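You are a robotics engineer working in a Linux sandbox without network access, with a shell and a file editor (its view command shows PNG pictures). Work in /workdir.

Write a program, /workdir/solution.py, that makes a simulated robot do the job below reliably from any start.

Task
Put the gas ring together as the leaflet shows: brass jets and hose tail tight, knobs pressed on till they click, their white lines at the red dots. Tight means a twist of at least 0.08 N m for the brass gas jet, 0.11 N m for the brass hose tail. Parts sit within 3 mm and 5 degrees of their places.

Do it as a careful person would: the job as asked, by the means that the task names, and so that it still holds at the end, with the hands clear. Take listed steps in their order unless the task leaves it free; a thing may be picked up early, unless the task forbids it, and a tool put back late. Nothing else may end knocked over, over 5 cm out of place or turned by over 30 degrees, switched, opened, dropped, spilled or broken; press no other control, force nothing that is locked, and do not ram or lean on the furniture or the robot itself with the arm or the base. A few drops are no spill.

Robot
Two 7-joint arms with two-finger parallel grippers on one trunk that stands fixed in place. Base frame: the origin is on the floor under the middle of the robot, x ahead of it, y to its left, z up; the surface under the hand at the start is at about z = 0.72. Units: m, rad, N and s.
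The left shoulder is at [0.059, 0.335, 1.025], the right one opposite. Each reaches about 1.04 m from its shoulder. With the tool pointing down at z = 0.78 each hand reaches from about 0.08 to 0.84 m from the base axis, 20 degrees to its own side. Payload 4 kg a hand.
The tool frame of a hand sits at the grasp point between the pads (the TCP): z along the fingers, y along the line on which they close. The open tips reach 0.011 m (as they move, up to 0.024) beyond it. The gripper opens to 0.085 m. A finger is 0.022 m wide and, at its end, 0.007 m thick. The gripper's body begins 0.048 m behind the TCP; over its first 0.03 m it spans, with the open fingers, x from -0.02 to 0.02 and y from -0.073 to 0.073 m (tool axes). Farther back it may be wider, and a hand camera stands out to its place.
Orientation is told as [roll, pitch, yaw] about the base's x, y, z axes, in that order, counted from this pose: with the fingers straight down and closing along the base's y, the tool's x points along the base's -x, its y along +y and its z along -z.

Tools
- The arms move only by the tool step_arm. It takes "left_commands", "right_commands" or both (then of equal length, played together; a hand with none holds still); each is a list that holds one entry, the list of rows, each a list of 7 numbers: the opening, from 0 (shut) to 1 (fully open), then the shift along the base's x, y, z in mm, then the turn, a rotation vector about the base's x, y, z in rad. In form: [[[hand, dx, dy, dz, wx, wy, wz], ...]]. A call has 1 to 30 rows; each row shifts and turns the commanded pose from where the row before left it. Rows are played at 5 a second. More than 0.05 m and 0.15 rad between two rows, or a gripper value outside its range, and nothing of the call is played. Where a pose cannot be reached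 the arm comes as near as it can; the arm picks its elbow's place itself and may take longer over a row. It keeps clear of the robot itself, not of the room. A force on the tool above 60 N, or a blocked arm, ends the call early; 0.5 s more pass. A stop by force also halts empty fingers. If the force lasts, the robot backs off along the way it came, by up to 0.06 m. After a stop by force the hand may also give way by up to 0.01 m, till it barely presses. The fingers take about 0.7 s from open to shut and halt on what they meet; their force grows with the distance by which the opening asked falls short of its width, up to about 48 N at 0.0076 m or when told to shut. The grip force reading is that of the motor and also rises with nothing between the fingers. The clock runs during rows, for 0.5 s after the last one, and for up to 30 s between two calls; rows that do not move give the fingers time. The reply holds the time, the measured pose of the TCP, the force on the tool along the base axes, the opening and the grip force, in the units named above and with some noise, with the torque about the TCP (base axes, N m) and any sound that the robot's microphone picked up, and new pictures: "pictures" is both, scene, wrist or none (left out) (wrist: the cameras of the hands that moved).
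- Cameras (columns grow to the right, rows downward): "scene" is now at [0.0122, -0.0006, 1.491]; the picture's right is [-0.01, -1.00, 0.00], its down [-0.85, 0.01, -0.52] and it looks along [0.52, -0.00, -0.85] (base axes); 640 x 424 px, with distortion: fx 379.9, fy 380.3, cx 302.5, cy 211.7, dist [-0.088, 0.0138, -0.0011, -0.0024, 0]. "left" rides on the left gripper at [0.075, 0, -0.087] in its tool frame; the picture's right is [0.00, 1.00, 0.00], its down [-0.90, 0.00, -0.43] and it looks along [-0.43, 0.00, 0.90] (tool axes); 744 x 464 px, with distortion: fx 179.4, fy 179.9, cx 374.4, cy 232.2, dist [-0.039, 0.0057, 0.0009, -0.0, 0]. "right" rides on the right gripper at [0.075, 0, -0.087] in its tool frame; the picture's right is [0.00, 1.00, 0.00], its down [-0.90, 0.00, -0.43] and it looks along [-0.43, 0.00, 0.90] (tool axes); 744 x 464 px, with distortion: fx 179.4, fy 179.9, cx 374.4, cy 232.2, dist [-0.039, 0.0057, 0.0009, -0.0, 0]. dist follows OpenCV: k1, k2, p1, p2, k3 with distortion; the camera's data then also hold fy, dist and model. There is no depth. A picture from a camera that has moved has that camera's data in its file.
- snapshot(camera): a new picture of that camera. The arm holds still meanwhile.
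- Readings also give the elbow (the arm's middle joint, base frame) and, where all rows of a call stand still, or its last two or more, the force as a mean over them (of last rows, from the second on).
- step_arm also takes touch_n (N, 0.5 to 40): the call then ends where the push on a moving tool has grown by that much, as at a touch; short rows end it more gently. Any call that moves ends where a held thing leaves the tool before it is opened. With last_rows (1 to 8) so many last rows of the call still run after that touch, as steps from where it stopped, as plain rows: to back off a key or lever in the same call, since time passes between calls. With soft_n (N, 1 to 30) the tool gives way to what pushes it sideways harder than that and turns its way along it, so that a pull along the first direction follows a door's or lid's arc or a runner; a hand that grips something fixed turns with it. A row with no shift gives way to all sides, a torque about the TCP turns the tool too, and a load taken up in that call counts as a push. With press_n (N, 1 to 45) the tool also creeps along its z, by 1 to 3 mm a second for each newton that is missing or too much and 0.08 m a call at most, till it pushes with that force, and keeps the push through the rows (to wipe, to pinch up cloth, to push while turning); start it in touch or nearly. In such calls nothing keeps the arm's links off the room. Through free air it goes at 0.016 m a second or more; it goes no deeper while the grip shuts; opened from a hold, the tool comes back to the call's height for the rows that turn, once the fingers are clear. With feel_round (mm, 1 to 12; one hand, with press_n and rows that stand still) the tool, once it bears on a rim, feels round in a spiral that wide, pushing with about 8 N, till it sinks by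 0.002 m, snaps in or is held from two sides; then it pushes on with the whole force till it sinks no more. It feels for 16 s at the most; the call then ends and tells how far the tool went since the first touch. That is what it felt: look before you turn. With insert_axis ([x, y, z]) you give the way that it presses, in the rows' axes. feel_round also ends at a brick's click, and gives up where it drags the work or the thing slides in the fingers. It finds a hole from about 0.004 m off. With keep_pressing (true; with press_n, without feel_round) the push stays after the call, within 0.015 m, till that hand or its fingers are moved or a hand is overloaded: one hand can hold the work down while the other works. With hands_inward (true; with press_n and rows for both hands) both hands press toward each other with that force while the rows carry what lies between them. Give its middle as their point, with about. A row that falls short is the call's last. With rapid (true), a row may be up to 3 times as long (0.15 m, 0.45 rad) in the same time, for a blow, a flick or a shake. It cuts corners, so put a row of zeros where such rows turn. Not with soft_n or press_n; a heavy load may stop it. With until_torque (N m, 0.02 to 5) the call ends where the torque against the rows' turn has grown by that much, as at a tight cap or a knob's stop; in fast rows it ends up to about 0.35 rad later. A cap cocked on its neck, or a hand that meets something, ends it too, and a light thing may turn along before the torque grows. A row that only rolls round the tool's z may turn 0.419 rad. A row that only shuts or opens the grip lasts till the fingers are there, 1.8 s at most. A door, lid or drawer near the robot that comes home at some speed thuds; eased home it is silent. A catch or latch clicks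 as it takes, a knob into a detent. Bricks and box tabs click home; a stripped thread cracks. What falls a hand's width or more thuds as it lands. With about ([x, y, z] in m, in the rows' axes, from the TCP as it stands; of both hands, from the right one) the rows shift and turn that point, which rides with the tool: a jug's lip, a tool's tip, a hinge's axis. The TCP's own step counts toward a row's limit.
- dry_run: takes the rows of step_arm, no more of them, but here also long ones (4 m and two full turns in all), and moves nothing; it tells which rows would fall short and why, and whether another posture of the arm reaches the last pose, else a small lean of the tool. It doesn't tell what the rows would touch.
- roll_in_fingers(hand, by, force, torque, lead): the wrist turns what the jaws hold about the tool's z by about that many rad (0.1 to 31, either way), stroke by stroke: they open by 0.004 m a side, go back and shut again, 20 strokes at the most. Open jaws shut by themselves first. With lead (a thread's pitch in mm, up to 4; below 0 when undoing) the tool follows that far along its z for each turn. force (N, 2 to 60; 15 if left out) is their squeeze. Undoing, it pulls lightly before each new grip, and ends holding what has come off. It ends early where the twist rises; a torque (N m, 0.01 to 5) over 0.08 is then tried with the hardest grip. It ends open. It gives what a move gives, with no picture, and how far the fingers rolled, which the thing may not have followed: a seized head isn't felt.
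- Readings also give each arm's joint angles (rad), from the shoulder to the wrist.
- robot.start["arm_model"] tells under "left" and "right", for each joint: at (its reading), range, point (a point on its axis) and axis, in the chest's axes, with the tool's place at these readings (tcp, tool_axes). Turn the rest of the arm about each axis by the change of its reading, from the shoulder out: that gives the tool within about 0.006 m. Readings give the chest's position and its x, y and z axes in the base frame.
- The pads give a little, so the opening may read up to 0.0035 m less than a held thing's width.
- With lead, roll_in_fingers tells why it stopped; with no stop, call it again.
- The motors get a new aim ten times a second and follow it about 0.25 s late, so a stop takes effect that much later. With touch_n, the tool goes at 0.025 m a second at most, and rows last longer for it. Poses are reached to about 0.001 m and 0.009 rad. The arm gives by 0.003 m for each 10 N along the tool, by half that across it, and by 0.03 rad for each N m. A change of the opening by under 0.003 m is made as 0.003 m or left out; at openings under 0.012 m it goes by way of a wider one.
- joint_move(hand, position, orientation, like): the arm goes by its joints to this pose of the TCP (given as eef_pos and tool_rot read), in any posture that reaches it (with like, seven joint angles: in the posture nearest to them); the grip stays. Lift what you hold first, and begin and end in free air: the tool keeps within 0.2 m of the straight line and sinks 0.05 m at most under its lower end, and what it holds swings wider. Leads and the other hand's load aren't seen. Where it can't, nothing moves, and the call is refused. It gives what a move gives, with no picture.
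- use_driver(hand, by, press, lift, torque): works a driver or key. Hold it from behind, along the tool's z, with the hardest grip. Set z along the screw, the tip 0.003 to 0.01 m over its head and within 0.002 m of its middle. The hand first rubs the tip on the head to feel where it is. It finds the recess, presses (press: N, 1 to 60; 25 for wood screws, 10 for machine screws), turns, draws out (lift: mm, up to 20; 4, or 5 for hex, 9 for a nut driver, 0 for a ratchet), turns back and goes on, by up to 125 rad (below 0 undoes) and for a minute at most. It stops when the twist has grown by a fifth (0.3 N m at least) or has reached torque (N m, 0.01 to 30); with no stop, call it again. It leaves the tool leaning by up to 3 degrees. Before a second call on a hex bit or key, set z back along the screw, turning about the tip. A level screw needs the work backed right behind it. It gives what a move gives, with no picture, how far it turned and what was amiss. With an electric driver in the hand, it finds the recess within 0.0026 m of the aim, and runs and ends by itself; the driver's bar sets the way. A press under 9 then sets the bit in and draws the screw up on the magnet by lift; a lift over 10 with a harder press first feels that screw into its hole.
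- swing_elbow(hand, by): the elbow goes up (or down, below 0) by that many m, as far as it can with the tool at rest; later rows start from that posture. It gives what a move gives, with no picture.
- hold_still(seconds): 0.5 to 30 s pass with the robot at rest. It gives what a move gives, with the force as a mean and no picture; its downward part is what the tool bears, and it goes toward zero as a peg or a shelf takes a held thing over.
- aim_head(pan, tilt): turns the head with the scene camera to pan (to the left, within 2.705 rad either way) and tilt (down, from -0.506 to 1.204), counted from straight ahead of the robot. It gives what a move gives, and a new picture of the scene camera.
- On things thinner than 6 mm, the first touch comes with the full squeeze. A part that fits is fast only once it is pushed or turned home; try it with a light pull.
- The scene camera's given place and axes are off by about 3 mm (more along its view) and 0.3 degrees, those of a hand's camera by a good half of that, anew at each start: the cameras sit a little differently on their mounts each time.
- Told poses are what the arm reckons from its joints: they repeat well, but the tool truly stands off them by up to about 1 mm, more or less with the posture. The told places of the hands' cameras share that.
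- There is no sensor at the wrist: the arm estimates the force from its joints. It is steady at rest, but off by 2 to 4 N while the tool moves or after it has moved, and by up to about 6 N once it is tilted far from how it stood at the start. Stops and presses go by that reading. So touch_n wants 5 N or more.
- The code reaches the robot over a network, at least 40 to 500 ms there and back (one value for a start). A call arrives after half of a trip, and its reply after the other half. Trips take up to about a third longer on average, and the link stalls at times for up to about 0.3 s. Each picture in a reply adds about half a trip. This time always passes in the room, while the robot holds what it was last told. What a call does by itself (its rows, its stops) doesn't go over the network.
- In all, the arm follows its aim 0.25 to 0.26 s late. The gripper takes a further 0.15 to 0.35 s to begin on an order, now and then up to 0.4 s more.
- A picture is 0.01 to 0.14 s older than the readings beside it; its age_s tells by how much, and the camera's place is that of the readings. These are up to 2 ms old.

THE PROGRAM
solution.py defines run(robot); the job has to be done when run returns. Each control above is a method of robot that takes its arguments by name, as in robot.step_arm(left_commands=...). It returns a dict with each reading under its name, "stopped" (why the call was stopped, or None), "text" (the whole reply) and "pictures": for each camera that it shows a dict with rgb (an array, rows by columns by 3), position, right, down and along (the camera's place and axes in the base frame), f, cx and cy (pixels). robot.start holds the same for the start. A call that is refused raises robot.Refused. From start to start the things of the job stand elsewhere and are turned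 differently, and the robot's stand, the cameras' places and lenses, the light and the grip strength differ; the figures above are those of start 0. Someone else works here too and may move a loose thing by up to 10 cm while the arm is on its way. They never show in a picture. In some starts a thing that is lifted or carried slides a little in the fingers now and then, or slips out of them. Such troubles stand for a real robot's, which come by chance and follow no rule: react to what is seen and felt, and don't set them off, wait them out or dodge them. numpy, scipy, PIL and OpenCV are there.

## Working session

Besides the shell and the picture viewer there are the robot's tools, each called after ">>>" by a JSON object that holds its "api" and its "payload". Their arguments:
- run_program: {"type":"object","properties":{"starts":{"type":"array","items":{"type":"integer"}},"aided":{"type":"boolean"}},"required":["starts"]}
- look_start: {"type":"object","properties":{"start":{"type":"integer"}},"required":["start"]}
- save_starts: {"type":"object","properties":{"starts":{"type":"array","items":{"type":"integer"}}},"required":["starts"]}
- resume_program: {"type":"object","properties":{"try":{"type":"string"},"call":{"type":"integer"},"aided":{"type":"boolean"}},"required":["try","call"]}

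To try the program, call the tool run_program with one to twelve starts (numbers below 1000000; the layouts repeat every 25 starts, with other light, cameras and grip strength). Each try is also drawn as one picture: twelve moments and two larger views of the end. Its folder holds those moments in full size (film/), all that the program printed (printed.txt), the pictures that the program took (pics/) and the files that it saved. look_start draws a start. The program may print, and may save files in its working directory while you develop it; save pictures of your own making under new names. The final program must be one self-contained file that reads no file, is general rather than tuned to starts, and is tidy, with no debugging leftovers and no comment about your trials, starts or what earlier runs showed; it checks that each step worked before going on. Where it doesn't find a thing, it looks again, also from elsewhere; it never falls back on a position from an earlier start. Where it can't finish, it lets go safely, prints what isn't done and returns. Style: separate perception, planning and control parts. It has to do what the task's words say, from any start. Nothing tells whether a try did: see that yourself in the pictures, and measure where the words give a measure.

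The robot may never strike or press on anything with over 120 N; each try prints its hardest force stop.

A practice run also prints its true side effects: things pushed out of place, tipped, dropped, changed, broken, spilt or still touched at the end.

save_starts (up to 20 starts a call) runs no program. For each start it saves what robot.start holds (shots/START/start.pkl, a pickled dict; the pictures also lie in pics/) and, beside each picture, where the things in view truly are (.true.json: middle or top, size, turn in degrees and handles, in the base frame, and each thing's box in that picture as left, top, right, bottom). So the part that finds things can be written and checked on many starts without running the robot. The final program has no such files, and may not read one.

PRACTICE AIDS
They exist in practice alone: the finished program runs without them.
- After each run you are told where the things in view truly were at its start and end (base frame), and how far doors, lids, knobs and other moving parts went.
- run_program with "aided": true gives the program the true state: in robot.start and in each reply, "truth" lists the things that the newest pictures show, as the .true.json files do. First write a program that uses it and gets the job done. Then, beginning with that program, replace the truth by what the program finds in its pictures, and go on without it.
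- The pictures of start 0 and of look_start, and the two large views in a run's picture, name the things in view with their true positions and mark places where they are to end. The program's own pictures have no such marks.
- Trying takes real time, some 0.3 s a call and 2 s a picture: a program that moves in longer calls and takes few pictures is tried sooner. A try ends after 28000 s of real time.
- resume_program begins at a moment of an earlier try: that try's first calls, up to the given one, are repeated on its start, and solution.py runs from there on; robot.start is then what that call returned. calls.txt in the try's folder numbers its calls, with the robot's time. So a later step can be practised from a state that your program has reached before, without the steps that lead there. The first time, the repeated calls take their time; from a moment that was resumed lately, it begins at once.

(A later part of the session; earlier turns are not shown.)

```bash
cd /workdir && wc -l dev/src/*.py && cat dev/src/a_model.py && cat dev/build.sh && cat dev/hooks.py
```

```text
  396 dev/src/a_model.py
  415 dev/src/b_perception.py
  380 dev/src/c_planning.py
  202 dev/src/d_control.py
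  310 dev/src/e_job.py
 1703 total
"""Puts the two-burner table gas ring together in the order of its leaflet.

Model       shapes of the parts, the stove and the gripper; the bench as a height map
Perception  camera calibration, finding the stove and the parts, fitting their outlines
Planning    arm kinematics, grasps, regrasps, viewpoints and free paths
Control     moving, gripping, lowering, pressing and screwing with one arm
Job         the steps of the leaflet, each one checked before the next

Units are m, rad and N unless a name or a comment says mm.
"""
import contextlib
import functools
import itertools
from dataclasses import dataclass, field, replace

import cv2
import numpy as np
from scipy import ndimage
from scipy.optimize import least_squares
from scipy.spatial.transform import Rotation

# ======================================================================================
# Model
# ======================================================================================

MM = 0.001
X, Y, Z = np.eye(3)
SIDES = {"left": 1, "right": -1}
TOOL_DOWN = np.diag([-1.0, 1.0, -1.0])


def unit(v):
    return v / np.maximum(np.linalg.norm(v, axis=-1, keepdims=True), 1e-12)


def turn(vector):
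    """Rotation matrix of a rotation vector."""
    return cv2.Rodrigues(np.asarray(vector, float))[0]


def turn_of(matrix):
    """Rotation vector of a rotation matrix."""
    return Rotation.from_matrix(matrix).as_rotvec()


def angle_between(a, b):
    return np.arctan2(np.linalg.norm(np.cross(a, b)), a @ b)


def swing(a, b):
    """Rotation vector of the shortest turn from direction a to direction b."""
    axis = np.cross(a, b)
    if np.linalg.norm(axis) < 1e-9:
        axis = np.cross(a, X if abs(a[0]) < 0.9 else Y)
    return unit(axis) * angle_between(a, b)


def heading(angle):
    return np.array([np.cos(angle), np.sin(angle), 0.0])


def wrap(angle, period=2 * np.pi):
    return (angle + period / 2) % period - period / 2


def box_points(low, high, step):
    """Points on the faces of a box."""
    axes = [np.linspace(a, b, int(np.ceil((b - a) / step)) + 1) for a, b in zip(low, high)]
    grid = np.stack(np.meshgrid(*axes), -1).reshape(-1, 3)
    return grid[(np.isclose(grid, low) | np.isclose(grid, high)).any(1)]


@dataclass(frozen=True, eq=False)
class Pose:
    """A place p and axes R (as columns)."""
    p: np.ndarray
    R: np.ndarray

    def __matmul__(self, other):
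        return Pose(self.p + self.R @ other.p, self.R @ other.R)

    @property
    def z(self):
        return self.R[:, 2]

    @property
    def yaw(self):
        return np.arctan2(self.R[1, 0] - self.R[0, 1], self.R[0, 0] + self.R[1, 1])

    @property
    def tilt(self):
        return angle_between(self.z, Z)

    def inverse(self):
        return Pose(-self.R.T @ self.p, self.R.T)

    def world(self, points):
        return points @ self.R.T + self.p

    def local(self, points):
        return (points - self.p) @ self.R

    def shifted(self, shift):
        return Pose(self.p + shift, self.R)

    def turned(self, vector, about):
        R = turn(vector)
        return Pose(about + R @ (self.p - about), R @ self.R)


def upright(p, yaw=0.0):
    return Pose(np.asarray(p, float), turn(Z * yaw))


class Shape:
    """A solid made of a turned section and of boxes, all given in mm.

    The section lists (radius, height) corners counter-clockwise; a box is a pair of opposite
    corners. The shape keeps a cloud of surface points and samples of all its edges, each with
    its direction and the normals of the two faces that meet there. `repeat` is the turn about
    the axis after which it looks the same again (None: any turn).
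    """
    CELL = 0.25 * MM
    GRAIN = 1.3 * MM

    def __init__(self, name, material, section=(), boxes=(), repeat=None):
        self.name, self.material, self.repeat = name, material, repeat
        self.section = np.reshape(section, (-1, 2)) * MM
        self.boxes = np.sort(np.reshape(boxes, (-1, 2, 3)), 1) * MM
        self.radius, turned_height = self.section.max(0, initial=0)
        self.height = self.boxes[..., 2].max(initial=turned_height)
        self.middle = Z * self.height / 2
        self.size = np.hypot(np.abs(self.boxes[..., :2]).max(initial=self.radius), self.height / 2)
        self._solid = np.zeros((int(turned_height / self.CELL) + 4, int(self.radius / self.CELL) + 3), np.uint8)
        self._edges, self._cloud = [], []
        if len(self.section):
            self._add_section()
        for low, high in self.boxes:
            self._add_box(low, high)
        self.cloud = np.concatenate(self._cloud)
        _, first = np.unique(np.round(self.cloud / (self.size / 10)), axis=0, return_index=True)
        self.sparse, self.bulk = self.cloud[first], self.cloud.mean(0)
        self.edge, self.along, self.normal_a, self.normal_b = map(np.concatenate, zip(*self._edges))
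        self.sharp = (self.normal_a * self.normal_b).sum(1) < np.cos(np.radians(35))

    def _add_section(self):
        cv2.fillPoly(self._solid, [np.round(self.section / self.CELL + (0, 1)).astype(np.int32)], 1)
        step = np.clip(self.radius / 7, 1.6 * MM, 6 * MM)
        following = np.roll(self.section, -1, 0)
        ways = unit(following - self.section)
        normals = ways[:, ::-1] * (1, -1)
        facets, half_facet = np.radians(np.arange(0, 360, 6)), np.radians(3)

        def spun(rz, angles):
            return np.stack([rz[0] * np.cos(angles), rz[0] * np.sin(angles), np.full(len(angles), rz[1])], 1)

        def circle(radius, spacing):
            return np.linspace(0, 2 * np.pi, max(8, int(2 * np.pi * radius / spacing)), endpoint=False)

        for k, (a, b) in enumerate(zip(self.section, following)):
            length = np.linalg.norm(b - a)
            if a[0] > MM:
                angles = circle(a[0], step)
                self._edges.append((spun(a, angles), spun((1, 0), angles + np.pi / 2),
                                    spun(normals[k - 1], angles), spun(normals[k], angles)))
            if normals[k][0] > 0.3 and a[0] > MM:
                count = max(1, round(length / step))
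                for share in (np.arange(count) + 0.5) / count:
                    self._edges.append((spun(a + share * (b - a), facets), spun(ways[k], facets),
                                        spun(normals[k], facets - half_facet), spun(normals[k], facets + half_facet)))
            for point in np.linspace(a, b, int(length / self.GRAIN) + 2):
                self._cloud.append(spun(point, circle(point[0], self.GRAIN)))

    def _add_box(self, low, high):
        self._cloud.append(box_points(low, high, self.GRAIN))
        for i, side_a, side_b in itertools.product(range(3), (-1, 1), (-1, 1)):
            way, a, b = np.eye(3)[i], side_a * np.eye(3)[i - 1], side_b * np.eye(3)[i - 2]
            count = max(1, round((high - low)[i] / (self.size / 13)))
            shares = ((np.arange(count) + 0.5) / count - 0.5)[:, None]
            points = (low + high) / 2 + (high - low) * (shares * way + (a + b) / 2)
            self._edges.append([np.broadcast_to(v, points.shape) for v in (points, way, a, b)])

    def contains(self, points):
        x, y, z = np.moveaxis(points, -1, 0)
        row = np.clip(z / self.CELL + 1.5, 0, self._solid.shape[0] - 1).astype(int)
        column = np.minimum(np.sqrt(x * x + y * y) / self.CELL + 0.5, self._solid.shape[1] - 1).astype(int)
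        inside = self._solid[row, column] > 0
        for low, high in self.boxes:
            inside |= (x > low[0]) & (x < high[0]) & (y > low[1]) & (y < high[1]) & (z > low[2]) & (z < high[2])
        return inside


def four_times(boxes):
    """The boxes and their copies a quarter, a half and three quarters of a turn round z."""
    return [np.array(box) @ turn(Z * k * np.pi / 2).T for k in range(4) for box in boxes]


# The parts, each with z up as it is fitted and its foot at z = 0. The knob's line points along +x.
JET = Shape("gas jet", "brass", [(3.2, 0), (9.5, 0), (9.5, 13.5), (1.1, 18), (0, 18), (0, 8), (3.2, 8)])
TAIL = Shape("hose tail", "brass", [(4.2, 0), (11, 0), (11, 12.5), (5.2, 16.5), (5.2, 32), (3.8, 36), (0, 36),
                                    (0, 8), (4.2, 8)])
KNOB = Shape("knob", "dark", [(3.5, 0), (16.5, 0), (14.8, 18.8), (0, 20), (0, 9), (3.5, 9)], repeat=2 * np.pi)
DISH = Shape("drip ring", "steel", [(18.6, 0), (39, 0), (50.2, 12.5), (50.2, 15), (46, 15), (37.6, 3.5), (18.6, 3.5)])
THROAT = Shape("burner throat", "dark", [(11.5, 0), (16.5, 0), (16.5, 30), (22.8, 30), (22.8, 33), (15.5, 33),
                                         (15.5, 38), (11.5, 38)])
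LARGE_CROWN = Shape("large flame crown", "brass", [(16, 0), (30, 0), (30, 12), (16, 12)])
SMALL_CROWN = Shape("small flame crown", "brass", [(16, 0), (23.5, 0), (23.5, 12), (16, 12)])
LARGE_CAP = Shape("large burner cap", "dark", [(0, 0), (15.5, 0), (15.5, 6), (29, 6), (29, 12.5), (0, 15)])
SMALL_CAP = Shape("small burner cap", "dark", [(0, 0), (15.5, 0), (15.5, 6), (22.5, 6), (22.5, 12.5), (0, 15)])
SUPPORT = Shape("pan support", "dark", [(65.8, 0), (72, 0), (72, 9.5), (65.8, 9.5)],
                four_times([[(66, -3, 9.5), (72, 3, 56)], [(34, -3, 56), (72, 3, 66)]]), repeat=np.pi / 2)

# The stove's frame lies in the middle of its top plate, x away from the knobs, y to the left.
STOVE_CASE = Shape("stove", "white", boxes=[[(-102, -180, -42), (102, 180, 0)]])
BURNER_POST = Shape("post", "steel", [(0, 0), (18, 0), (18, 4), (11, 4), (11, 14), (3, 14), (3, 21), (0, 21)])
BURNER_RIM = Shape("rim", "white", [(58, 0), (64.5, 0), (64.5, 5.5), (58, 5.5)])
SPINDLE = Shape("spindle", "steel", [(0, 0), (10.5, 0), (10.5, 3), (3.5, 3), (3.5, 12), (0, 12)])
INLET = Shape("inlet", "brass", [(0, 0), (8.5, 0), (8.5, 5), (4, 5), (4, 12), (0, 12)])
BURNER_AT = {side: np.array([24, 97 * sign, 0]) * MM for side, sign in SIDES.items()}
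SPINDLE_AT = {side: np.array([-75, 48.5 * sign, 0]) * MM for side, sign in SIDES.items()}
INLET_AT = np.array([80, 0, 0]) * MM
RED_DOTS = np.array([at + 26 * MM * Y for at in SPINDLE_AT.values()])
STOVE_HEIGHT = 42 * MM


@dataclass(frozen=True, eq=False)
class Seat:
    """Where a part belongs: its foot's place and its spin on the stove. A threaded part sits `proud`
    of that till it is screwed down with at least `twist` (N m); one that `clicks` is pressed home."""
    name: str
    shape: Shape
    at: np.ndarray
    spin: float = 0.0
    proud: float = 0.0
    twist: float = 0.0
    clicks: bool = False

    def pose(self, stove, lift=0.0):
        return stove @ upright(self.at + Z * lift, self.spin)


def on_both(shapes, places, height, **details):
    return [Seat(f"{side} {shape.name}", shape, places[side] + Z * height * MM, **details)
            for side, shape in zip(SIDES, shapes)]


# The leaflet's steps in their order.
SEATS = [Seat("hose tail", TAIL, INLET_AT + Z * 5 * MM, proud=3 * MM, twist=0.11),
         *on_both((JET, JET), BURNER_AT, 14, proud=3 * MM, twist=0.08),
         *on_both((KNOB, KNOB), SPINDLE_AT, 4, spin=np.pi / 2, clicks=True),
         *on_both((DISH, DISH), BURNER_AT, 0),
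         *on_both((THROAT, THROAT), BURNER_AT, 4),
         *on_both((LARGE_CROWN, SMALL_CROWN), BURNER_AT, 37),
         *on_both((LARGE_CAP, SMALL_CAP), BURNER_AT, 43),
         *on_both((SUPPORT, SUPPORT), BURNER_AT, 0, spin=np.pi / 4)]

# The board under the stove, the table under the board, and the leaflet that leans behind.
BOARD = Shape("board", "wood", boxes=[[(-145, -440, -10), (145, 440, 0)]])
BOARD_AT = np.array([-38 * MM, 0, -STOVE_HEIGHT])
BOARD_HEIGHT = 10 * MM
TABLE_HALF_WIDTH = 0.6
TABLE_FRONT_MARGIN = 0.06
LEAFLET = Shape("leaflet", "white", boxes=[[(0, -210, 0), (2, 210, 297)]])
LEAFLET_LEAN = np.radians(26.5)
ROUGH_TABLE_Z = 0.72


@dataclass(eq=False)
class Body:
    """A shape where it was last seen, how well its outline met the views, and those views."""
    shape: Shape
    pose: Pose
    score: float = 1.0
    views: list = field(default_factory=list)

    @property
    def middle(self):
        return self.pose.world(self.shape.middle)


def stove_bodies(stove):
    pieces = [(STOVE_CASE, np.zeros(3)), (INLET, INLET_AT)]
    for side in SIDES:
        pieces += [(BURNER_POST, BURNER_AT[side]), (BURNER_RIM, BURNER_AT[side]), (SPINDLE, SPINDLE_AT[side])]
    return [Body(shape, stove @ upright(at)) for shape, at in pieces]


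def tip_reach(width):
    """How far the fingertips stand beyond the TCP at this opening: they swing on their links."""
    return 0.011 + np.sqrt(0.0575 ** 2 - (0.037 - (0.085 - width) / 2) ** 2) - 0.044


def hand_pieces(width):
    """The fingers and the palm as prisms: (half width along x, corners in the tool's y and z)."""
    gap, tip = width / 2, tip_reach(width)
    knuckle = 0.062 + 0.26 * gap
    finger = [(0.011, [(gap, tip), (gap + 0.007, tip), (gap + 0.013, tip - 0.006), (gap + 0.013, tip - 0.04),
                       (gap, tip - 0.04)]),
              (0.02, [(gap, tip - 0.038), (gap + 0.013, tip - 0.036), (0.022, -0.085), (0.004, -0.085)]),
              (0.014, [(gap + 0.01, tip - 0.034), (gap + 0.03, tip - 0.038), (knuckle, -0.062), (knuckle, -0.1),
                       (0.02, -0.1)])]
    pieces = [(half, np.array(corners) * (sign, 1)) for half, corners in finger for sign in (1, -1)]
    return pieces + [(0.02, np.array([(-0.02, -0.048), (0.02, -0.048), (0.04, -0.075), (-0.04, -0.075)]))]


def prism_points(half, corners, step):
    """Points on the sides of a prism along x."""
    rim = np.concatenate([np.linspace(a, b, int(np.linalg.norm(b - a) / step) + 2)[:-1]
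                          for a, b in zip(corners, np.roll(corners, -1, 0))])
    return np.concatenate([np.insert(rim, 0, x, 1) for x in np.linspace(-half, half, int(2 * half / step) + 2)])


@functools.cache
def hand_points(millimetres):
    """Points on the fingers, and on the rest of the hand with its camera, at this opening."""
    pieces = hand_pieces(millimetres * MM)
    rest = [prism_points(*piece, 0.012) for piece in pieces[2:]]
    rest.append(box_points((0.04, -0.025, -0.12), (0.1, 0.025, -0.075), 0.013))
    for radius, z in ((0.04, -0.078), (0.04, -0.095), (0.046, -0.11), (0.046, -0.13), (0.046, -0.15), (0.046, -0.18)):
        rest.append([radius * heading(angle) + z * Z for angle in np.radians(np.arange(0, 360, 20))])
    return np.concatenate([prism_points(*piece, 0.0045) for piece in pieces[:2]]), np.concatenate(rest)


class Terrain:
    """A height map of everything solid on the bench."""
    CELL = 1.5 * MM
    LOW, HIGH = np.array([0.2, -0.9]), np.array([1.2, 0.9])

    def __init__(self, floor, bodies=()):
        """`floor` is a level, or another terrain to build on."""
        size = np.ceil((self.HIGH - self.LOW) / self.CELL).astype(int)
        self.top = floor.top.copy() if isinstance(floor, Terrain) else np.full(size, floor, np.float32)
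        self._grown = {0: self.top}
        for body in bodies:
            points = body.pose.world(body.shape.cloud)
            np.maximum.at(self.top, self._cells(points), points[:, 2].astype(np.float32))

    def _cells(self, points):
        return tuple(np.clip((points[..., k] - self.LOW[k]) / self.CELL, 0, self.top.shape[k] - 1).astype(int)
                     for k in (0, 1))

    def height(self, points, margin=0.0):
        """The highest solid within `margin` of each point's place in plan."""
        reach = int(round(margin / self.CELL))
        if reach not in self._grown:
            self._grown[reach] = cv2.dilate(self.top, np.ones((2 * reach + 1,) * 2, np.uint8))
        return self._grown[reach][self._cells(points)]

    def gap(self, points, margin=0.0):
        """The least height of a set of points (the last but one axis) over the terrain."""
        return (points[..., 2] - self.height(points, margin)).min(-1)

    def shows(self, points, eye):
        """Which points have a free line to the eye."""
        steps = np.geomspace(0.006, 0.12, 16)[:, None]
        return self.gap(points[..., None, :] + steps * unit(eye - points)[..., None, :]) > -2 * MM

    def rest(self, shape, pose):
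        """The pose moved up or down till the shape stands on the terrain."""
        return pose.shifted(-Z * self.gap(pose.world(shape.sparse)))


class Bench:
    """What is known of the work place: the stove, the board, the leaflet and the parts."""

    def __init__(self, stove):
        self.stove = stove
        self.board = stove @ upright(BOARD_AT)
        self.leaflet = None
        self.loose, self.fitted = [], []
        self._ground = (None, None)

    @property
    def table_z(self):
        return self.board.p[2] - BOARD_HEIGHT

    @property
    def wall_y(self):
        """The wall stands at the table's left end."""
        return self.board.p[1] + TABLE_HALF_WIDTH

    def terrain(self, without=None):
        """The height map of the bench with all parts but one."""
        layout = (self.stove, self.board, self.leaflet)
        if self._ground[0] != layout:
            bodies = stove_bodies(self.stove) + [Body(BOARD, self.board)]
            bodies += [Body(LEAFLET, self.leaflet)] if self.leaflet else []
            self._ground = (layout, Terrain(self.table_z, bodies))
        return Terrain(self._ground[1], [body for body in self.loose + self.fitted if body is not without])

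    def move_stove(self, stove):
        """Takes the stove's new pose; what stands on it goes along."""
        for body in self.loose + self.fitted:
            if STOVE_CASE.contains(self.stove.local(body.middle) * (1, 1, 0) - MM * Z):
                body.pose, body.views = stove @ self.stove.inverse() @ body.pose, []
        self.stove = stove
#!/bin/sh
# build.sh [hooks]
cd /workdir; cat dev/src/*.py > solution.py; [ -n "$1" ] && cat "$@" >> solution.py; python -c "import ast;ast.parse(open('solution.py').read())"; wc -l solution.py


# ======================= development hooks =======================
import pickle as _pk, time as _tm, traceback as _tb, os as _os
np.set_printoptions(precision=1, suppress=True, linewidth=220)
_S = dict(job=None, clock=0, truth=[], views=[], calls=0)
_LOG = open('log.txt', 'w')
def _p(*a, loud=False):
    line = f"[{_S['calls']} {_S['clock']:.0f}] " + ' '.join(str(x) for x in a)
    _LOG.write(line + '\n'); _LOG.flush()
    if loud: print(line)
_PLAIN = ('clock', 'left_', 'right_', 'chest', 'head pan', 'left joints allow', 'right joints allow', 'stops so')
class _Robot:
    def __init__(s, r): s._r = r; s.start = r.start; s.Refused = r.Refused
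    def __getattr__(s, n):
        f = getattr(s._r, n)
        def call(**kw):
            d = f(**kw); _S['calls'] += 1; _S['clock'] = d.get('clock', _S['clock'])
            if d.get('truth') and d.get('pictures'): _S['truth'] = d['truth']
            h = kw.get('hand') or ('left' if 'left_commands' in kw else 'right')
            ex = [l[:200] for l in d['text'].split('\n') if l and not l.startswith(_PLAIN)]
            o = {k: (len(v[0]) if k.endswith('commands') else v) for k, v in kw.items()}
            if d.get('heard'): _p('HEARD', d['heard'], loud=d['heard'] != 'snap')
            if d['stopped'] and 'force on the tool' not in d['stopped']: _p('STOP', d['stopped'][:110], loud=True)
            if h + '_eef_pos' in d:
                _p('   ', n, o, np.array(d[h + '_eef_pos']) * 1000, d[h + '_tool_rot'], 'F', d[h + '_contact_force'], 'T', d[h + '_torque'], 'o', d[h + '_opening'], d[h + '_finger_force'], 'q', d[h + '_joint angles'], '!' + str(d['stopped']) if d['stopped'] else '', ex or '')
            return d
        return call
def _true(body):
    l = [t for t in _S['truth'] if body.shape.name in t['name'] and 'size' in t]
    if not l: return ''
    t = min(l, key=lambda t: np.linalg.norm(body.middle - t['centre']))
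    s = f"TRUE err {(body.middle - t['centre']) * 1000} tilt {t['tilt']} yaw {t['yaw']} z {t['foot_top_z']}"
    if body.shape.repeat: s += ' spinerr %.0f' % np.degrees(wrap(body.pose.yaw - np.radians(t['yaw'] + (180 if body.shape is KNOB else 45)), body.shape.repeat))
    return s
def _d(b): return 'None' if b is None else f"{b.shape.name} {b.middle * 1000} tilt {np.degrees(b.pose.tilt):.0f} yaw {np.degrees(b.pose.yaw):.0f} score {b.score:.2f} {_true(b)}"
def _wrap(owner, name, after=None, before=None):
    f = owner[name] if isinstance(owner, dict) else getattr(owner, name)
    def g(*a, **k):
        if before: before(*a, **k)
        try: r = f(*a, **k)
        except Exception as e:
            _p('EXC in', name, repr(e), loud=name in ('take', 'travel')); raise
        if after: after(r, *a, **k)
        return r
    if isinstance(owner, dict): owner[name] = g
    else: setattr(owner, name, g)
_G = globals()
def _tilt(t): return round(float(np.degrees(np.arccos(np.clip(-t.z[2], -1, 1)))))
def _keep(v, arm):
    v.n = len(_S['views'])
    _S['views'].append(dict(call=_S['calls'], side=arm.side, pic={k: x for k, x in arm.reply['pictures'][arm.side].items() if k != 'rgb'}, tool=(arm.tool.p, arm.tool.R), opening=float(arm.opening), mount=arm.mount, truth=_S['truth']))
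_wrap(Arm, 'view', _keep)
def _vs(b): return [v.n for v in b.views]
_wrap(_G, 'calibrate', lambda r, *a: _p('calibrate', r and (r[0] * 1000, r[1].p * 1000, round(np.degrees(r[1].yaw), 2))))
_wrap(_G, 'find_parts', lambda r, sh, *a: (_p('find_parts', len(r), 'of', len(sh), loud=len(r) != len(sh)), [_p('  ', _d(b)[:90]) for b in r]))
_wrap(_G, 'confirm', lambda r, b, v, t: _p('confirm view', v.n, _d(r), 'moved', r and (r.middle - b.middle) * 1000, loud=r is None))
_wrap(_G, 'plan_move', lambda m, b, *a: _p('plan', b.shape.name, m and (m.side, _tilt(b.pose @ m.hold), _tilt(m.goal @ m.hold), 'seat' if m.to_seat else (m.goal.p * 1000, round(np.degrees(m.goal.tilt))))))
_wrap(_G, 'plan_stroke', lambda k, *a: _p('stroke', k and (k.side, _tilt(k.start), round(np.degrees(k.angle)))))
_wrap(Job, 'inspect', lambda r, j, b, *a: _p('inspect', r, _vs(b), _d(b), loud=not r))
_wrap(Job, 'sits_on', lambda r, j, b, s: r and _p('sits_on', s.name, r, (s.pose(j.bench.stove).inverse() @ b.pose).p * 1000))
_wrap(Arm, 'deliver', lambda r, a, g, *k: _p('deliver', r, 'off', ((a.tool @ a.load.pose).p - g.p) * 1000, 'o', a.opening, loud=not r))
_TW = []
_wrap(Arm, 'twist_round', lambda r, *a: _TW.append(r))
def _probed(r, *a):
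    _p('probe %.2f' % r, np.round(100 * (np.array(_TW) - np.mean(_TW[-3:]))).astype(int)); _TW.clear()
_wrap(Arm, 'resistance', _probed)
_wrap(Arm, 'screw', lambda r, *a: _p('screw', r, loud=not r))
_wrap(Arm, 'press', lambda r, *a: _p('press', r, loud=not r))
_wrap(Arm, 'take'); _wrap(Arm, 'reach'); _wrap(Arm, 'travel'); _wrap(Job, 'carry')
_wrap(_G, 'measure_stove', lambda r, v, s: _p('measure_stove', r and ((r.p - s.p) * 1000, round(np.degrees(r.yaw - s.yaw), 2)), loud=not r))
_wrap(_G, 'dots_in_place', lambda r, v, s, t: _p('dots', r, [[d if d is None else ((d - p) * 1000)[:2] for d in ds] for ds, p in zip(dots_in(v, s, t), s.world(RED_DOTS))], loud=not r))
_wrap(Bench, 'move_stove', lambda r, b, s: _p('STOVE now', s.p * 1000, np.degrees(s.yaw)))
_wrap(Job, 'search', None, lambda j, b: _p('SEARCH', b.shape.name, b.middle * 1000, loud=True))
_wrap(Job, 'take_stock', None, lambda j, v: _p('take_stock'))
def _pose(p): return p and (p.p, p.R)
def _state(j):
    b = j.bench
    return dict(stove=_pose(b.stove), board=_pose(b.board), leaflet=_pose(b.leaflet), loose=[(x.shape.name, _pose(x.pose)) for x in b.loose], fitted=[(x.shape.name, _pose(x.pose)) for x in b.fitted],
                arms={h: (a.mount, a.bias, a.joints, _pose(a.tool)) for h, a in j.arms.items()}, to_do=[s.name for s in j.to_do], working=set(j.working), call=_S['calls'])
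_STATES = []
def _step(j, s):
    _p('=====', s.name); _STATES.append(_state(j))
_wrap(Job, 'fit_part', None, _step)
_wrap(Job, '__init__', lambda r, j, *a: _S.update(job=j))
_run = run
def run(robot):
    try: _run(_Robot(robot))
    except Exception: _p(_tb.format_exc(), loud=True)
    _p('end; cpu %.0f' % _tm.process_time(), 'rss', __import__('resource').getrusage(0).ru_maxrss // 1000, loud=True)
    _pk.dump(dict(views=_S['views'], states=_STATES, model=robot.start.get('arm_model')), open('log.pkl', 'wb'))
```

```bash
cd /workdir && cat dev/src/e_job.py
```

```text
# ======================================================================================
# Job
# ======================================================================================

MAX_STEPS = 14
MAX_FASTENING_TRIES = 3
TWIST_MARGIN = 0.08
# Where a point is to lie in the tool's frame for each kind of view.
WIDE_VIEW = np.array([0.03, 0, 0.14])
CALIBRATION_VIEW = np.array([0.03, 0, 0.075])
PLUMB_VIEW = np.array([0.075, 0, 0.06])
CLOSE_PAIRS = np.array([[(0.045, -0.07, 0.05), (0.045, 0.07, 0.05)], [(0.1, 0, 0.05), (0, 0, 0.06)]])
SWEEP_YAWS = np.radians([25, 160, 95])


class Unfinished(Exception):
    """The job can't go on."""


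class Job:
    def __init__(self, robot):
        self.arms = {side: Arm(robot, side) for side in SIDES}
        left, right = self.arms.values()
        left.partner, right.partner = right, left
        self.working = set(SIDES)
        self.bench = None
        self.to_do = list(SEATS)

    # ------------------------------------------------------------ sharing the bench between the arms

    def terrain(self):
        """The bench's height map; till the parts are found, a level that nothing rises above."""
        known = self.bench and self.bench.loose + self.bench.fitted
        return self.bench.terrain() if known else Terrain(ROUGH_TABLE_Z + 0.08)

    def park(self, side):
        arm = self.arms[side]
        arm.travel(arm.parking, self.terrain())
        self.working.discard(side)

    def use(self, side):
        """The arm of that side, with the other one out of its way."""
        for other in self.working - {side}:
            self.park(other)
        self.working.add(side)
        return self.arms[side]

    def postures(self):
        return {side: arm.posture() for side, arm in self.arms.items()}

    def side_for(self, point):
        """The arm that is at work if it has the point in easy reach, else the nearer one."""
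        return min(SIDES, key=lambda side: np.linalg.norm(self.arms[side].chain.shoulder - point) - 0.1 * (side in self.working))

    def clear_hands(self):
        """Frees the hands that are at work and takes them away from the bench."""
        for side in list(self.working):
            with contextlib.suppress(Hindered):
                self.arms[side].get_free()
                self.park(side)

    # ------------------------------------------------------------ looking for the stove

    def look_from(self, arm, poses, opening):
        views, terrain = [], self.terrain()
        for pose in poses:
            if route(arm.posture(MOVING_RESERVE), pose, terrain):
                views.append(arm.travel(pose, terrain, opening, look=True))
        return views

    def look_at(self, point, offsets, side=None):
        arm = self.use(side or self.side_for(point))
        return self.look_from(arm, viewpoints(arm.posture(), point, offsets, self.terrain()), None)

    def locate_stove(self, views, z):
        """The stove's rough pose, from these views or else from over the bench."""
        stove = find_stove(views, z)
        for x, y in itertools.product((0.6, 0.5, 0.7), (0.08, -0.08, 0.22, -0.22)):
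            stove = stove or find_stove(self.look_at(np.array([x, y, z]), [WIDE_VIEW], "left" if y > 0 else "right"), z)
        if not stove:
            raise Unfinished("the stove isn't in sight")
        return stove

    def calibrate_arm(self, side):
        """Views the red dots from all round. Returns those views and the stove's pose as this arm sees it."""
        arm, sign = self.use(side), SIDES[side]
        tour = np.radians([(20, 28, 50), (20, 0, 0), (110, 0, 0), (200, 0, 0), (280, 0, 0), (190, 22, -20)])
        for _ in range(3):
            stove = self.bench.stove
            poses = [viewpoint(arm.chain, stove.world(RED_DOTS.mean(0)), CALIBRATION_VIEW, sign * yaw, self.terrain(), lean, sign * aside)
                     for yaw, lean, aside in tour]
            views = self.look_from(arm, poses, FULL_OPENING)
            result = calibrate(views, stove)
            if result:
                arm.mount, stove = result
                return views, stove
            self.bench.stove = self.locate_stove(views[-1:], stove.p[2])
        raise Unfinished("the stove's red dots can't be made out")

    def check_stove(self):
        """Measures the stove, which stands loose, and follows it if it has been shifted."""
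        bench, rough = self.bench, self.bench.stove
        for _ in range(3):
            middle = rough.world(RED_DOTS.mean(0))
            views = [view for dot in rough.world(RED_DOTS + 0.02 * Y)
                     for view in self.look_at(dot, [PLUMB_VIEW], self.side_for(middle))]
            stove = measure_stove(views, rough)
            if stove:
                if np.abs(stove.world(RED_DOTS) - bench.stove.world(RED_DOTS)).max() > MM:
                    bench.move_stove(stove)
                return
            rough = self.locate_stove(self.look_at(middle + 0.06 * Y, [WIDE_VIEW]), rough.p[2])
        raise Unfinished("the stove's red dots can't be made out")

    # ------------------------------------------------------------ looking for the parts

    def sweep(self, yaw):
        """Wide views over the whole bench, each half by its own arm."""
        views = []
        for side, sign in SIDES.items():
            arm, poses = self.use(side), []
            for row, (x, lean) in enumerate(((0.165, 25), (0.035, 10), (-0.125, 0))):
                for y in (0.07, 0.23, 0.39)[::-1 if row % 2 else 1]:
                    point = self.bench.board.p + (x, sign * y, 0)
                    poses.append(viewpoint(arm.chain, point, WIDE_VIEW, sign * yaw, self.terrain(), np.radians(lean)))
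            views += self.look_from(arm, poses, 0)
        return views

    def survey(self):
        """Calibrates both cameras, then finds the stove, the board, the leaflet and the parts."""
        left, right = self.arms.values()
        stove = self.locate_stove([left.view(), right.view()], ROUGH_TABLE_Z + BOARD_HEIGHT + STOVE_HEIGHT)
        bench = self.bench = Bench(stove)
        for side, arm in self.arms.items():
            arm.wall_y, arm.parking = bench.wall_y, parking_pose(side, bench.board.p[1])
        left.raise_elbow()
        self.park("left")
        stove = self.calibrate_arm("right")[1]
        views, bench.stove = self.calibrate_arm("left")
        bench.board = bench.stove @ upright(BOARD_AT)
        if np.linalg.norm(stove.p - bench.stove.p) < 0.004:
            right.bias = stove.p - bench.stove.p
            right.read(right.reply)
        views += self.sweep(SWEEP_YAWS[0])
        bench.board = find_board(views, bench)
        bench.leaflet = find_leaflet(views, bench)
        self.take_stock(views)

    def discover(self, shapes, views, centre, reach):
        """Notes the parts that the views show near a place; a doubtful one only after a close look."""
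        bench = self.bench
        found = find_parts(shapes, views, bench, search_grids(bench, centre, reach))
        bench.loose += found
        for body in found:
            if body.score < GOOD_SCORE and not self.inspect(body):
                bench.loose.remove(body)
        return [body for body in found if body in bench.loose]

    def take_stock(self, views):
        """Finds all the parts that are still to be fitted, looking from other sides too if some are missing."""
        for yaw in [None, *SWEEP_YAWS[1:]]:
            views = views if yaw is None else views[-18:] + self.sweep(yaw)
            self.bench.loose = []
            if len(self.discover([seat.shape for seat in self.to_do], views, self.bench.board.p, 1)) == len(self.to_do):
                break

    def inspect(self, body, level=None):
        """Measures a body from close views, and sees whether the stove has stayed. Tells whether the body is there."""
        bench, views = self.bench, []
        for pair in CLOSE_PAIRS:
            views += self.look_at(body.middle, pair)
            if not dots_in_place(views[-2:], bench.stove, bench.terrain()):
                self.check_stove()
            terrain = bench.terrain(without=body)
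            seen = measure(body.shape, body.pose, views, terrain, level)
            if seen.score < GOOD_SCORE or level is None and seen.pose.tilt > 0.01:
                other = recognise(body.shape, body.pose.world(body.shape.bulk), views + body.views, terrain)
                seen = max(seen, measure(body.shape, other.pose, views, terrain), key=lambda body: body.score)
            if seen.score > GOOD_SCORE:
                break
        found = seen.score > (GOOD_SCORE if level is None else POOR_SCORE)
        if found:
            body.pose, body.score, body.views = seen.pose, seen.score, views
        return found

    def search(self, body):
        """Looks for a part that has gone from its place: round about there first, then everywhere."""
        self.bench.loose.remove(body)
        centre = np.array([np.clip(body.middle[0], 0.52, 0.8), body.middle[1], self.bench.board.p[2]])
        views = [view for x, y in ((-1, -1), (-1, 1), (1, 1), (1, -1))
                 for view in self.look_at(centre + (0.06 * x, 0.07 * y, 0), [WIDE_VIEW], self.side_for(centre))]
        found = self.discover([body.shape], views, body.middle, 0.13 + body.shape.size)
        if not found:
            self.take_stock(self.sweep(SWEEP_YAWS[0]))
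        return found[0] if found else None

    def part_for(self, seat):
        """Of the loose parts of the seat's kind, the one at the seat, else the one farthest to the seat's side."""
        parts = [body for body in self.bench.loose if body.shape is seat.shape]
        if not parts:
            raise Unfinished(f"the {seat.name} can't be found")
        place = seat.pose(self.bench.stove).p
        return max(parts, key=lambda body: (overlap(body, place, 0.02), body.pose.p[1] * np.sign(seat.at[1])))

    def sits_on(self, body, seat):
        """Whether a part is in its seat, or on its thread over it."""
        miss = seat.pose(self.bench.stove).inverse() @ body.pose
        spin = wrap(miss.yaw, body.shape.repeat) if body.shape.repeat else 0
        distance = np.linalg.norm(miss.p - Z * np.clip(miss.p[2], 0, seat.proud))
        return distance < 2.5 * MM and max(miss.tilt, abs(spin)) < np.radians(10 if seat.twist else 4)

    # ------------------------------------------------------------ handling

    def carry(self, body, seat):
        """Makes a part's next move toward its seat. If it won't go there it is put back, and the stove is checked."""
        move = plan_move(body, seat.pose(self.bench.stove, seat.proud), self.postures(), self.bench)
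        if not move:
            raise Hindered(f"no arm can take the {seat.name} as it lies")
        arm, grips, terrain = self.use(move.side), grips_of(body.shape), self.bench.terrain(without=body)
        view = arm.travel(backed_off(body.pose @ move.hold), self.terrain(), grips.opening, look=True)
        seen = confirm(body, view, terrain)
        if not seen:
            return
        body.pose, body.views = seen.pose, []
        arm.take(body, move.hold)
        delivered = arm.deliver(move.goal, terrain, move.to_seat)
        if delivered or arm.deliver(seen.pose, terrain):
            body.pose = move.goal if delivered and move.to_seat else arm.tool @ arm.load.pose
            arm.let_go(grips.release)
        else:
            body.pose = terrain.rest(body.shape, arm.tool @ arm.load.pose)
            arm.get_free()
        if not delivered:
            self.check_stove()

    def tighten(self, body, seat):
        pose, terrain = seat.pose(self.bench.stove), self.bench.terrain(without=body)
        stroke = plan_stroke(body.shape, pose, self.postures(), terrain)
        if not stroke:
            raise Hindered(f"no arm can turn the {seat.name}")
        arm, grips = self.use(stroke.side), grips_of(body.shape)
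        arm.travel(backed_off(stroke.start), self.terrain(), grips.opening)
        tight = arm.screw(body.shape, stroke, pose.p, seat.proud, seat.twist + TWIST_MARGIN)
        arm.let_go(grips.release)
        return tight

    def press_home(self, body, seat):
        top = body.pose.world(Z * body.shape.height)
        arm = self.use(self.side_for(top))
        tool = plan_press(top, arm.posture(), self.terrain())
        if not tool:
            raise Hindered(f"the arm can't get over the {seat.name}")
        arm.travel(backed_off(tool, 0.03), self.terrain(), 0)
        clicked = arm.press(tool)
        arm.let_go(0)
        return clicked

    def place(self, seat):
        """Brings a part to its seat, by way of other places if need be, and looks at it after each move."""
        body, trouble = self.part_for(seat), "it doesn't stay in its place"
        known = body.pose.tilt < 0.01 and not self.sits_on(body, seat)
        for _ in range(MAX_STEPS):
            try:
                if not known and not self.inspect(body, body.pose.p[2] if self.sits_on(body, seat) else None):
                    body = self.search(body) or self.part_for(seat)
                if self.sits_on(body, seat):
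                    return body
                self.carry(body, seat)
            except Hindered as hindrance:
                trouble = hindrance
                self.clear_hands()
            known = False
        raise Unfinished(f"the {seat.name} can't be placed: {trouble}")

    def fit_part(self, seat):
        """Places a part and, if it is of that kind, screws or presses it home."""
        fasten = self.tighten if seat.twist else self.press_home if seat.clicks else None
        for _ in range(MAX_FASTENING_TRIES):
            body, fast = self.place(seat), not fasten
            if fasten:
                try:
                    fast = fasten(body, seat)
                    self.check_stove()
                except Hindered:
                    self.clear_hands()
            if fast:
                body.pose, body.views = seat.pose(self.bench.stove), []
                self.bench.loose.remove(body)
                self.bench.fitted.append(body)
                return
        raise Unfinished(f"the {seat.name} can't be fastened")

    def work(self):
        self.survey()
        while self.to_do:
            self.fit_part(self.to_do[0])
            self.to_do.pop(0)


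def run(robot):
    job = Job(robot)
    try:
        job.work()
        print("The gas ring is put together.")
    except (Unfinished, Hindered) as reason:
        print(f"Stopped, because {reason}. Not fitted:", ", ".join(seat.name for seat in job.to_do))
    finally:
        job.clear_hands()
```

```bash
cd /workdir && cat dev/src/d_control.py
```

```text
# ======================================================================================
# Control
# ======================================================================================

FULL_OPENING = 0.085
MAX_ROWS = 30
PLANNING_RESERVE, MOVING_RESERVE = 0.2, 0.06
SEAT_TOLERANCE = 2 * MM
THREAD_PITCH = 1 * MM
SPARE_TURNS = 1.5
PROBING_STEPS, PROBING_STEP = 6, np.radians(5.5)
PRESSING_FORCES = (25, 35, 45, 45)


class Hindered(Exception):
    """A move didn't go as planned."""


class Arm:
    """One arm. Every move starts from the tool's measured pose, so errors don't add up."""

    def __init__(self, robot, side):
        self.robot, self.side, start = robot, side, robot.start
        self.chain = Chain(start["arm_model"][side], Pose(np.array(start["chest position"]), np.array(start["chest axes"]).T))
        self.mount, self.bias = np.zeros(6), np.zeros(3)
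        self.partner, self.parking, self.wall_y = None, parking_pose(side, 0), np.inf
        self.load, self.sounds = None, ""
        self.read(start)
        self.asked = self.opening

    def read(self, reply):
        self.reply = reply
        place, angles, self.joints, self.force, self.torque, self.opening, self.squeeze = (
            np.array(reply[f"{self.side}_{name}"]) for name in
            ("eef_pos", "tool_rot", "joint angles", "contact_force", "torque", "opening", "finger_force"))
        self.tool = Pose(place - self.bias, Rotation.from_euler("xyz", angles).as_matrix() @ TOOL_DOWN)
        self.sounds += str(reply.get("heard") or "")

    def call(self, control, **arguments):
        try:
            reply = control(**arguments)
        except self.robot.Refused as refusal:
            raise Hindered(f"the robot refused a move ({refusal})") from refusal
        self.read(reply)
        self.partner.read(reply)

    def posture(self, reserve=PLANNING_RESERVE):
        return Posture(self.chain, self.joints, self.tool, self.wall_y, self.partner.parking.p, reserve)

    def view(self):
        return View(self.reply["pictures"][self.side], self.tool, float(self.opening), self.mount)

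    # ------------------------------------------------------------ moving

    def play(self, poses, still=0, look=False, **options):
        """Plays a row for each pose, then some still ones. Returns why it was stopped, or None."""
        hand = float(np.clip(self.asked / FULL_OPENING, 0, 1))
        poses = poses and between(self.tool, poses[0]) + poses[1:]
        rows = [[hand, *((b.p - a.p) / MM).tolist(), *turn_of(b.R @ a.R.T).tolist()]
                for a, b in zip([self.tool] + poses, poses)] + [[hand] + [0.0] * 6] * still
        for first in range(0, len(rows), MAX_ROWS):
            if look and first + MAX_ROWS >= len(rows):
                options["pictures"] = "wrist"
            self.call(self.robot.step_arm, **{f"{self.side}_commands": [rows[first:first + MAX_ROWS]]}, **options)
            if self.reply["stopped"]:
                break
        return self.reply["stopped"]

    def move(self, poses, look=False):
        """Plays rows through free air."""
        stopped = self.play(poses, still=2 * look, look=look)
        if stopped or np.linalg.norm(self.tool.p - poses[-1].p) > 0.015:
            raise Hindered(stopped or "the arm fell short")

    def travel(self, goal, terrain, opening=None, look=False):
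        """Goes to a pose over everything that stands on the bench; returns the view from there if asked."""
        way = route(self.posture(MOVING_RESERVE), goal, terrain, self.load)
        if not way:
            self.raise_elbow()
            way = route(self.posture(MOVING_RESERVE), goal, terrain, self.load)
        if not way:
            raise Hindered("the arm has no way there")
        self.asked = self.asked if opening is None else opening
        self.move(way[0], look)
        return self.view() if look else None

    def raise_elbow(self):
        with contextlib.suppress(Hindered):
            self.call(self.robot.swing_elbow, hand=self.side, by=0.2)

    def feel_toward(self, goal, step, force):
        """Goes straight toward a pose till it touches something. Returns how much of the way is left."""
        for _ in range(3):
            before = self.force
            stopped = self.play(between(self.tool, goal, step), touch_n=force)
            if not stopped or np.linalg.norm(self.force - before) > 0.6 * force or self.load and not self.holds(self.load.shape):
                break
        return np.linalg.norm(goal.p - self.tool.p)

    def reach(self, tool):
        """Slides the open fingers in along their length; the short second leg takes out the first one's error."""
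        if self.feel_toward(backed_off(tool, 0.01), 0.01, 9) > 0.004 or self.feel_toward(tool, 0.004, 8) > 0.002:
            raise Hindered("the fingers met something on their way in")

    # ------------------------------------------------------------ gripping

    def grip(self, opening):
        self.asked = opening
        self.play([], still=1)

    def holds(self, shape):
        return self.squeeze > 12 and -0.004 < self.opening - grips_of(shape).width < 0.004

    def take(self, body, hold):
        """Grips a body with the tool at `hold` in the body's frame."""
        tool = body.pose @ hold
        self.reach(tool)
        self.grip(0)
        if not self.holds(body.shape):
            raise Hindered("the fingers didn't close on the part")
        miss = tool.inverse() @ self.tool
        along_pads = Pose(miss.p * (1, 0, 1), turn(turn_of(miss.R) * Y))
        self.load, self.sounds = Body(body.shape, (hold @ along_pads).inverse()), ""

    def deliver(self, goal, terrain, into_seat=False):
        """Carries the load to a goal and lowers it till it bears. Tells whether it may be let go there.

        A part that lands too high on its seat is felt round till it sinks in."""
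        shape, tool = self.load.shape, goal @ self.load.pose.inverse()
        first_contact = max(-terrain.gap(goal.world(shape.sparse), 0.003), 0)
        try:
            if self.holds(shape):
                self.travel(held_above(goal, self.load, terrain), terrain)
            if self.holds(shape):
                self.feel_toward(tool.shifted(Z * (first_contact + 0.004)), 0.01, 8)
            if self.holds(shape):
                self.feel_toward(tool.shifted(-Z * 0.004), 0.002, 5)
            if self.holds(shape) and into_seat and self.tool.p[2] - tool.p[2] > SEAT_TOLERANCE:
                self.play([], still=2, press_n=8, feel_round=3, insert_axis=[0, 0, -1])
        except Hindered:
            return False
        return self.holds(shape) and abs(self.tool.p[2] - tool.p[2]) < (SEAT_TOLERANCE if into_seat else 0.02)

    def let_go(self, opening):
        self.grip(opening)
        self.load = None
        self.play(between(self.tool, backed_off(self.tool)))

    def get_free(self):
        """After a hindrance: sets down what is held just where it is, and draws back."""
        if self.load and self.holds(self.load.shape):
            self.feel_toward(self.tool.shifted(-Z * 0.15), 0.005, 6)
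        self.let_go(self.opening + 0.008 if self.squeeze > 12 else self.asked)

    # ------------------------------------------------------------ fastening

    def twist_round(self, centre):
        return (self.torque + np.cross(self.tool.p - centre, self.force))[2]

    def resistance(self, centre, opening):
        """Turns what is gripped in short steps, then opens. Returns the twist that it withstood.

        The twist comes and goes as the pads slip over the part's facets, and the reading drifts as the
        arm moves; so the higher readings are compared with those after the fingers have opened."""
        turning, idle = [], []
        for _ in range(PROBING_STEPS):
            self.play(arc(self.tool, centre, -PROBING_STEP))
            turning.append(self.twist_round(centre))
        for _ in range(3):
            self.grip(opening)
            idle.append(self.twist_round(centre))
        return np.mean(sorted(turning)[PROBING_STEPS // 2:]) - np.mean(idle)

    def screw(self, shape, stroke, centre, depth, twist):
        """Screws a part down by a depth, and on till it withstands a twist. Tells whether it did."""
        opening, per_turn = grips_of(shape).release, 2 * np.pi / stroke.angle
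        free_strokes = round(per_turn * depth / THREAD_PITCH)
        self.reach(stroke.start)
        for count in range(free_strokes + int(per_turn * SPARE_TURNS)):
            probing = count >= free_strokes
            self.grip(0)
            if not self.holds(shape):
                break
            self.play(arc(self.tool, centre, probing * PROBING_STEPS * PROBING_STEP - stroke.angle, sink=0.002))
            if not probing:
                self.grip(opening)
            elif self.resistance(centre, opening) > twist:
                return True
            self.move(arc(stroke.start.turned(-Z * stroke.angle, centre), centre, stroke.angle))
        return False

    def press(self, top):
        """Pushes down on a part's top with the shut fingertips, harder and harder. Tells whether it clicked."""
        self.feel_toward(top.shifted(Z * 0.004), 0.01, 9)
        self.feel_toward(top.shifted(-Z * 0.004), 0.002, 5)
        for force in PRESSING_FORCES:
            self.play([], still=8, press_n=force)
            if "snap" in self.sounds or "click" in self.sounds:
                return True
        return False
```

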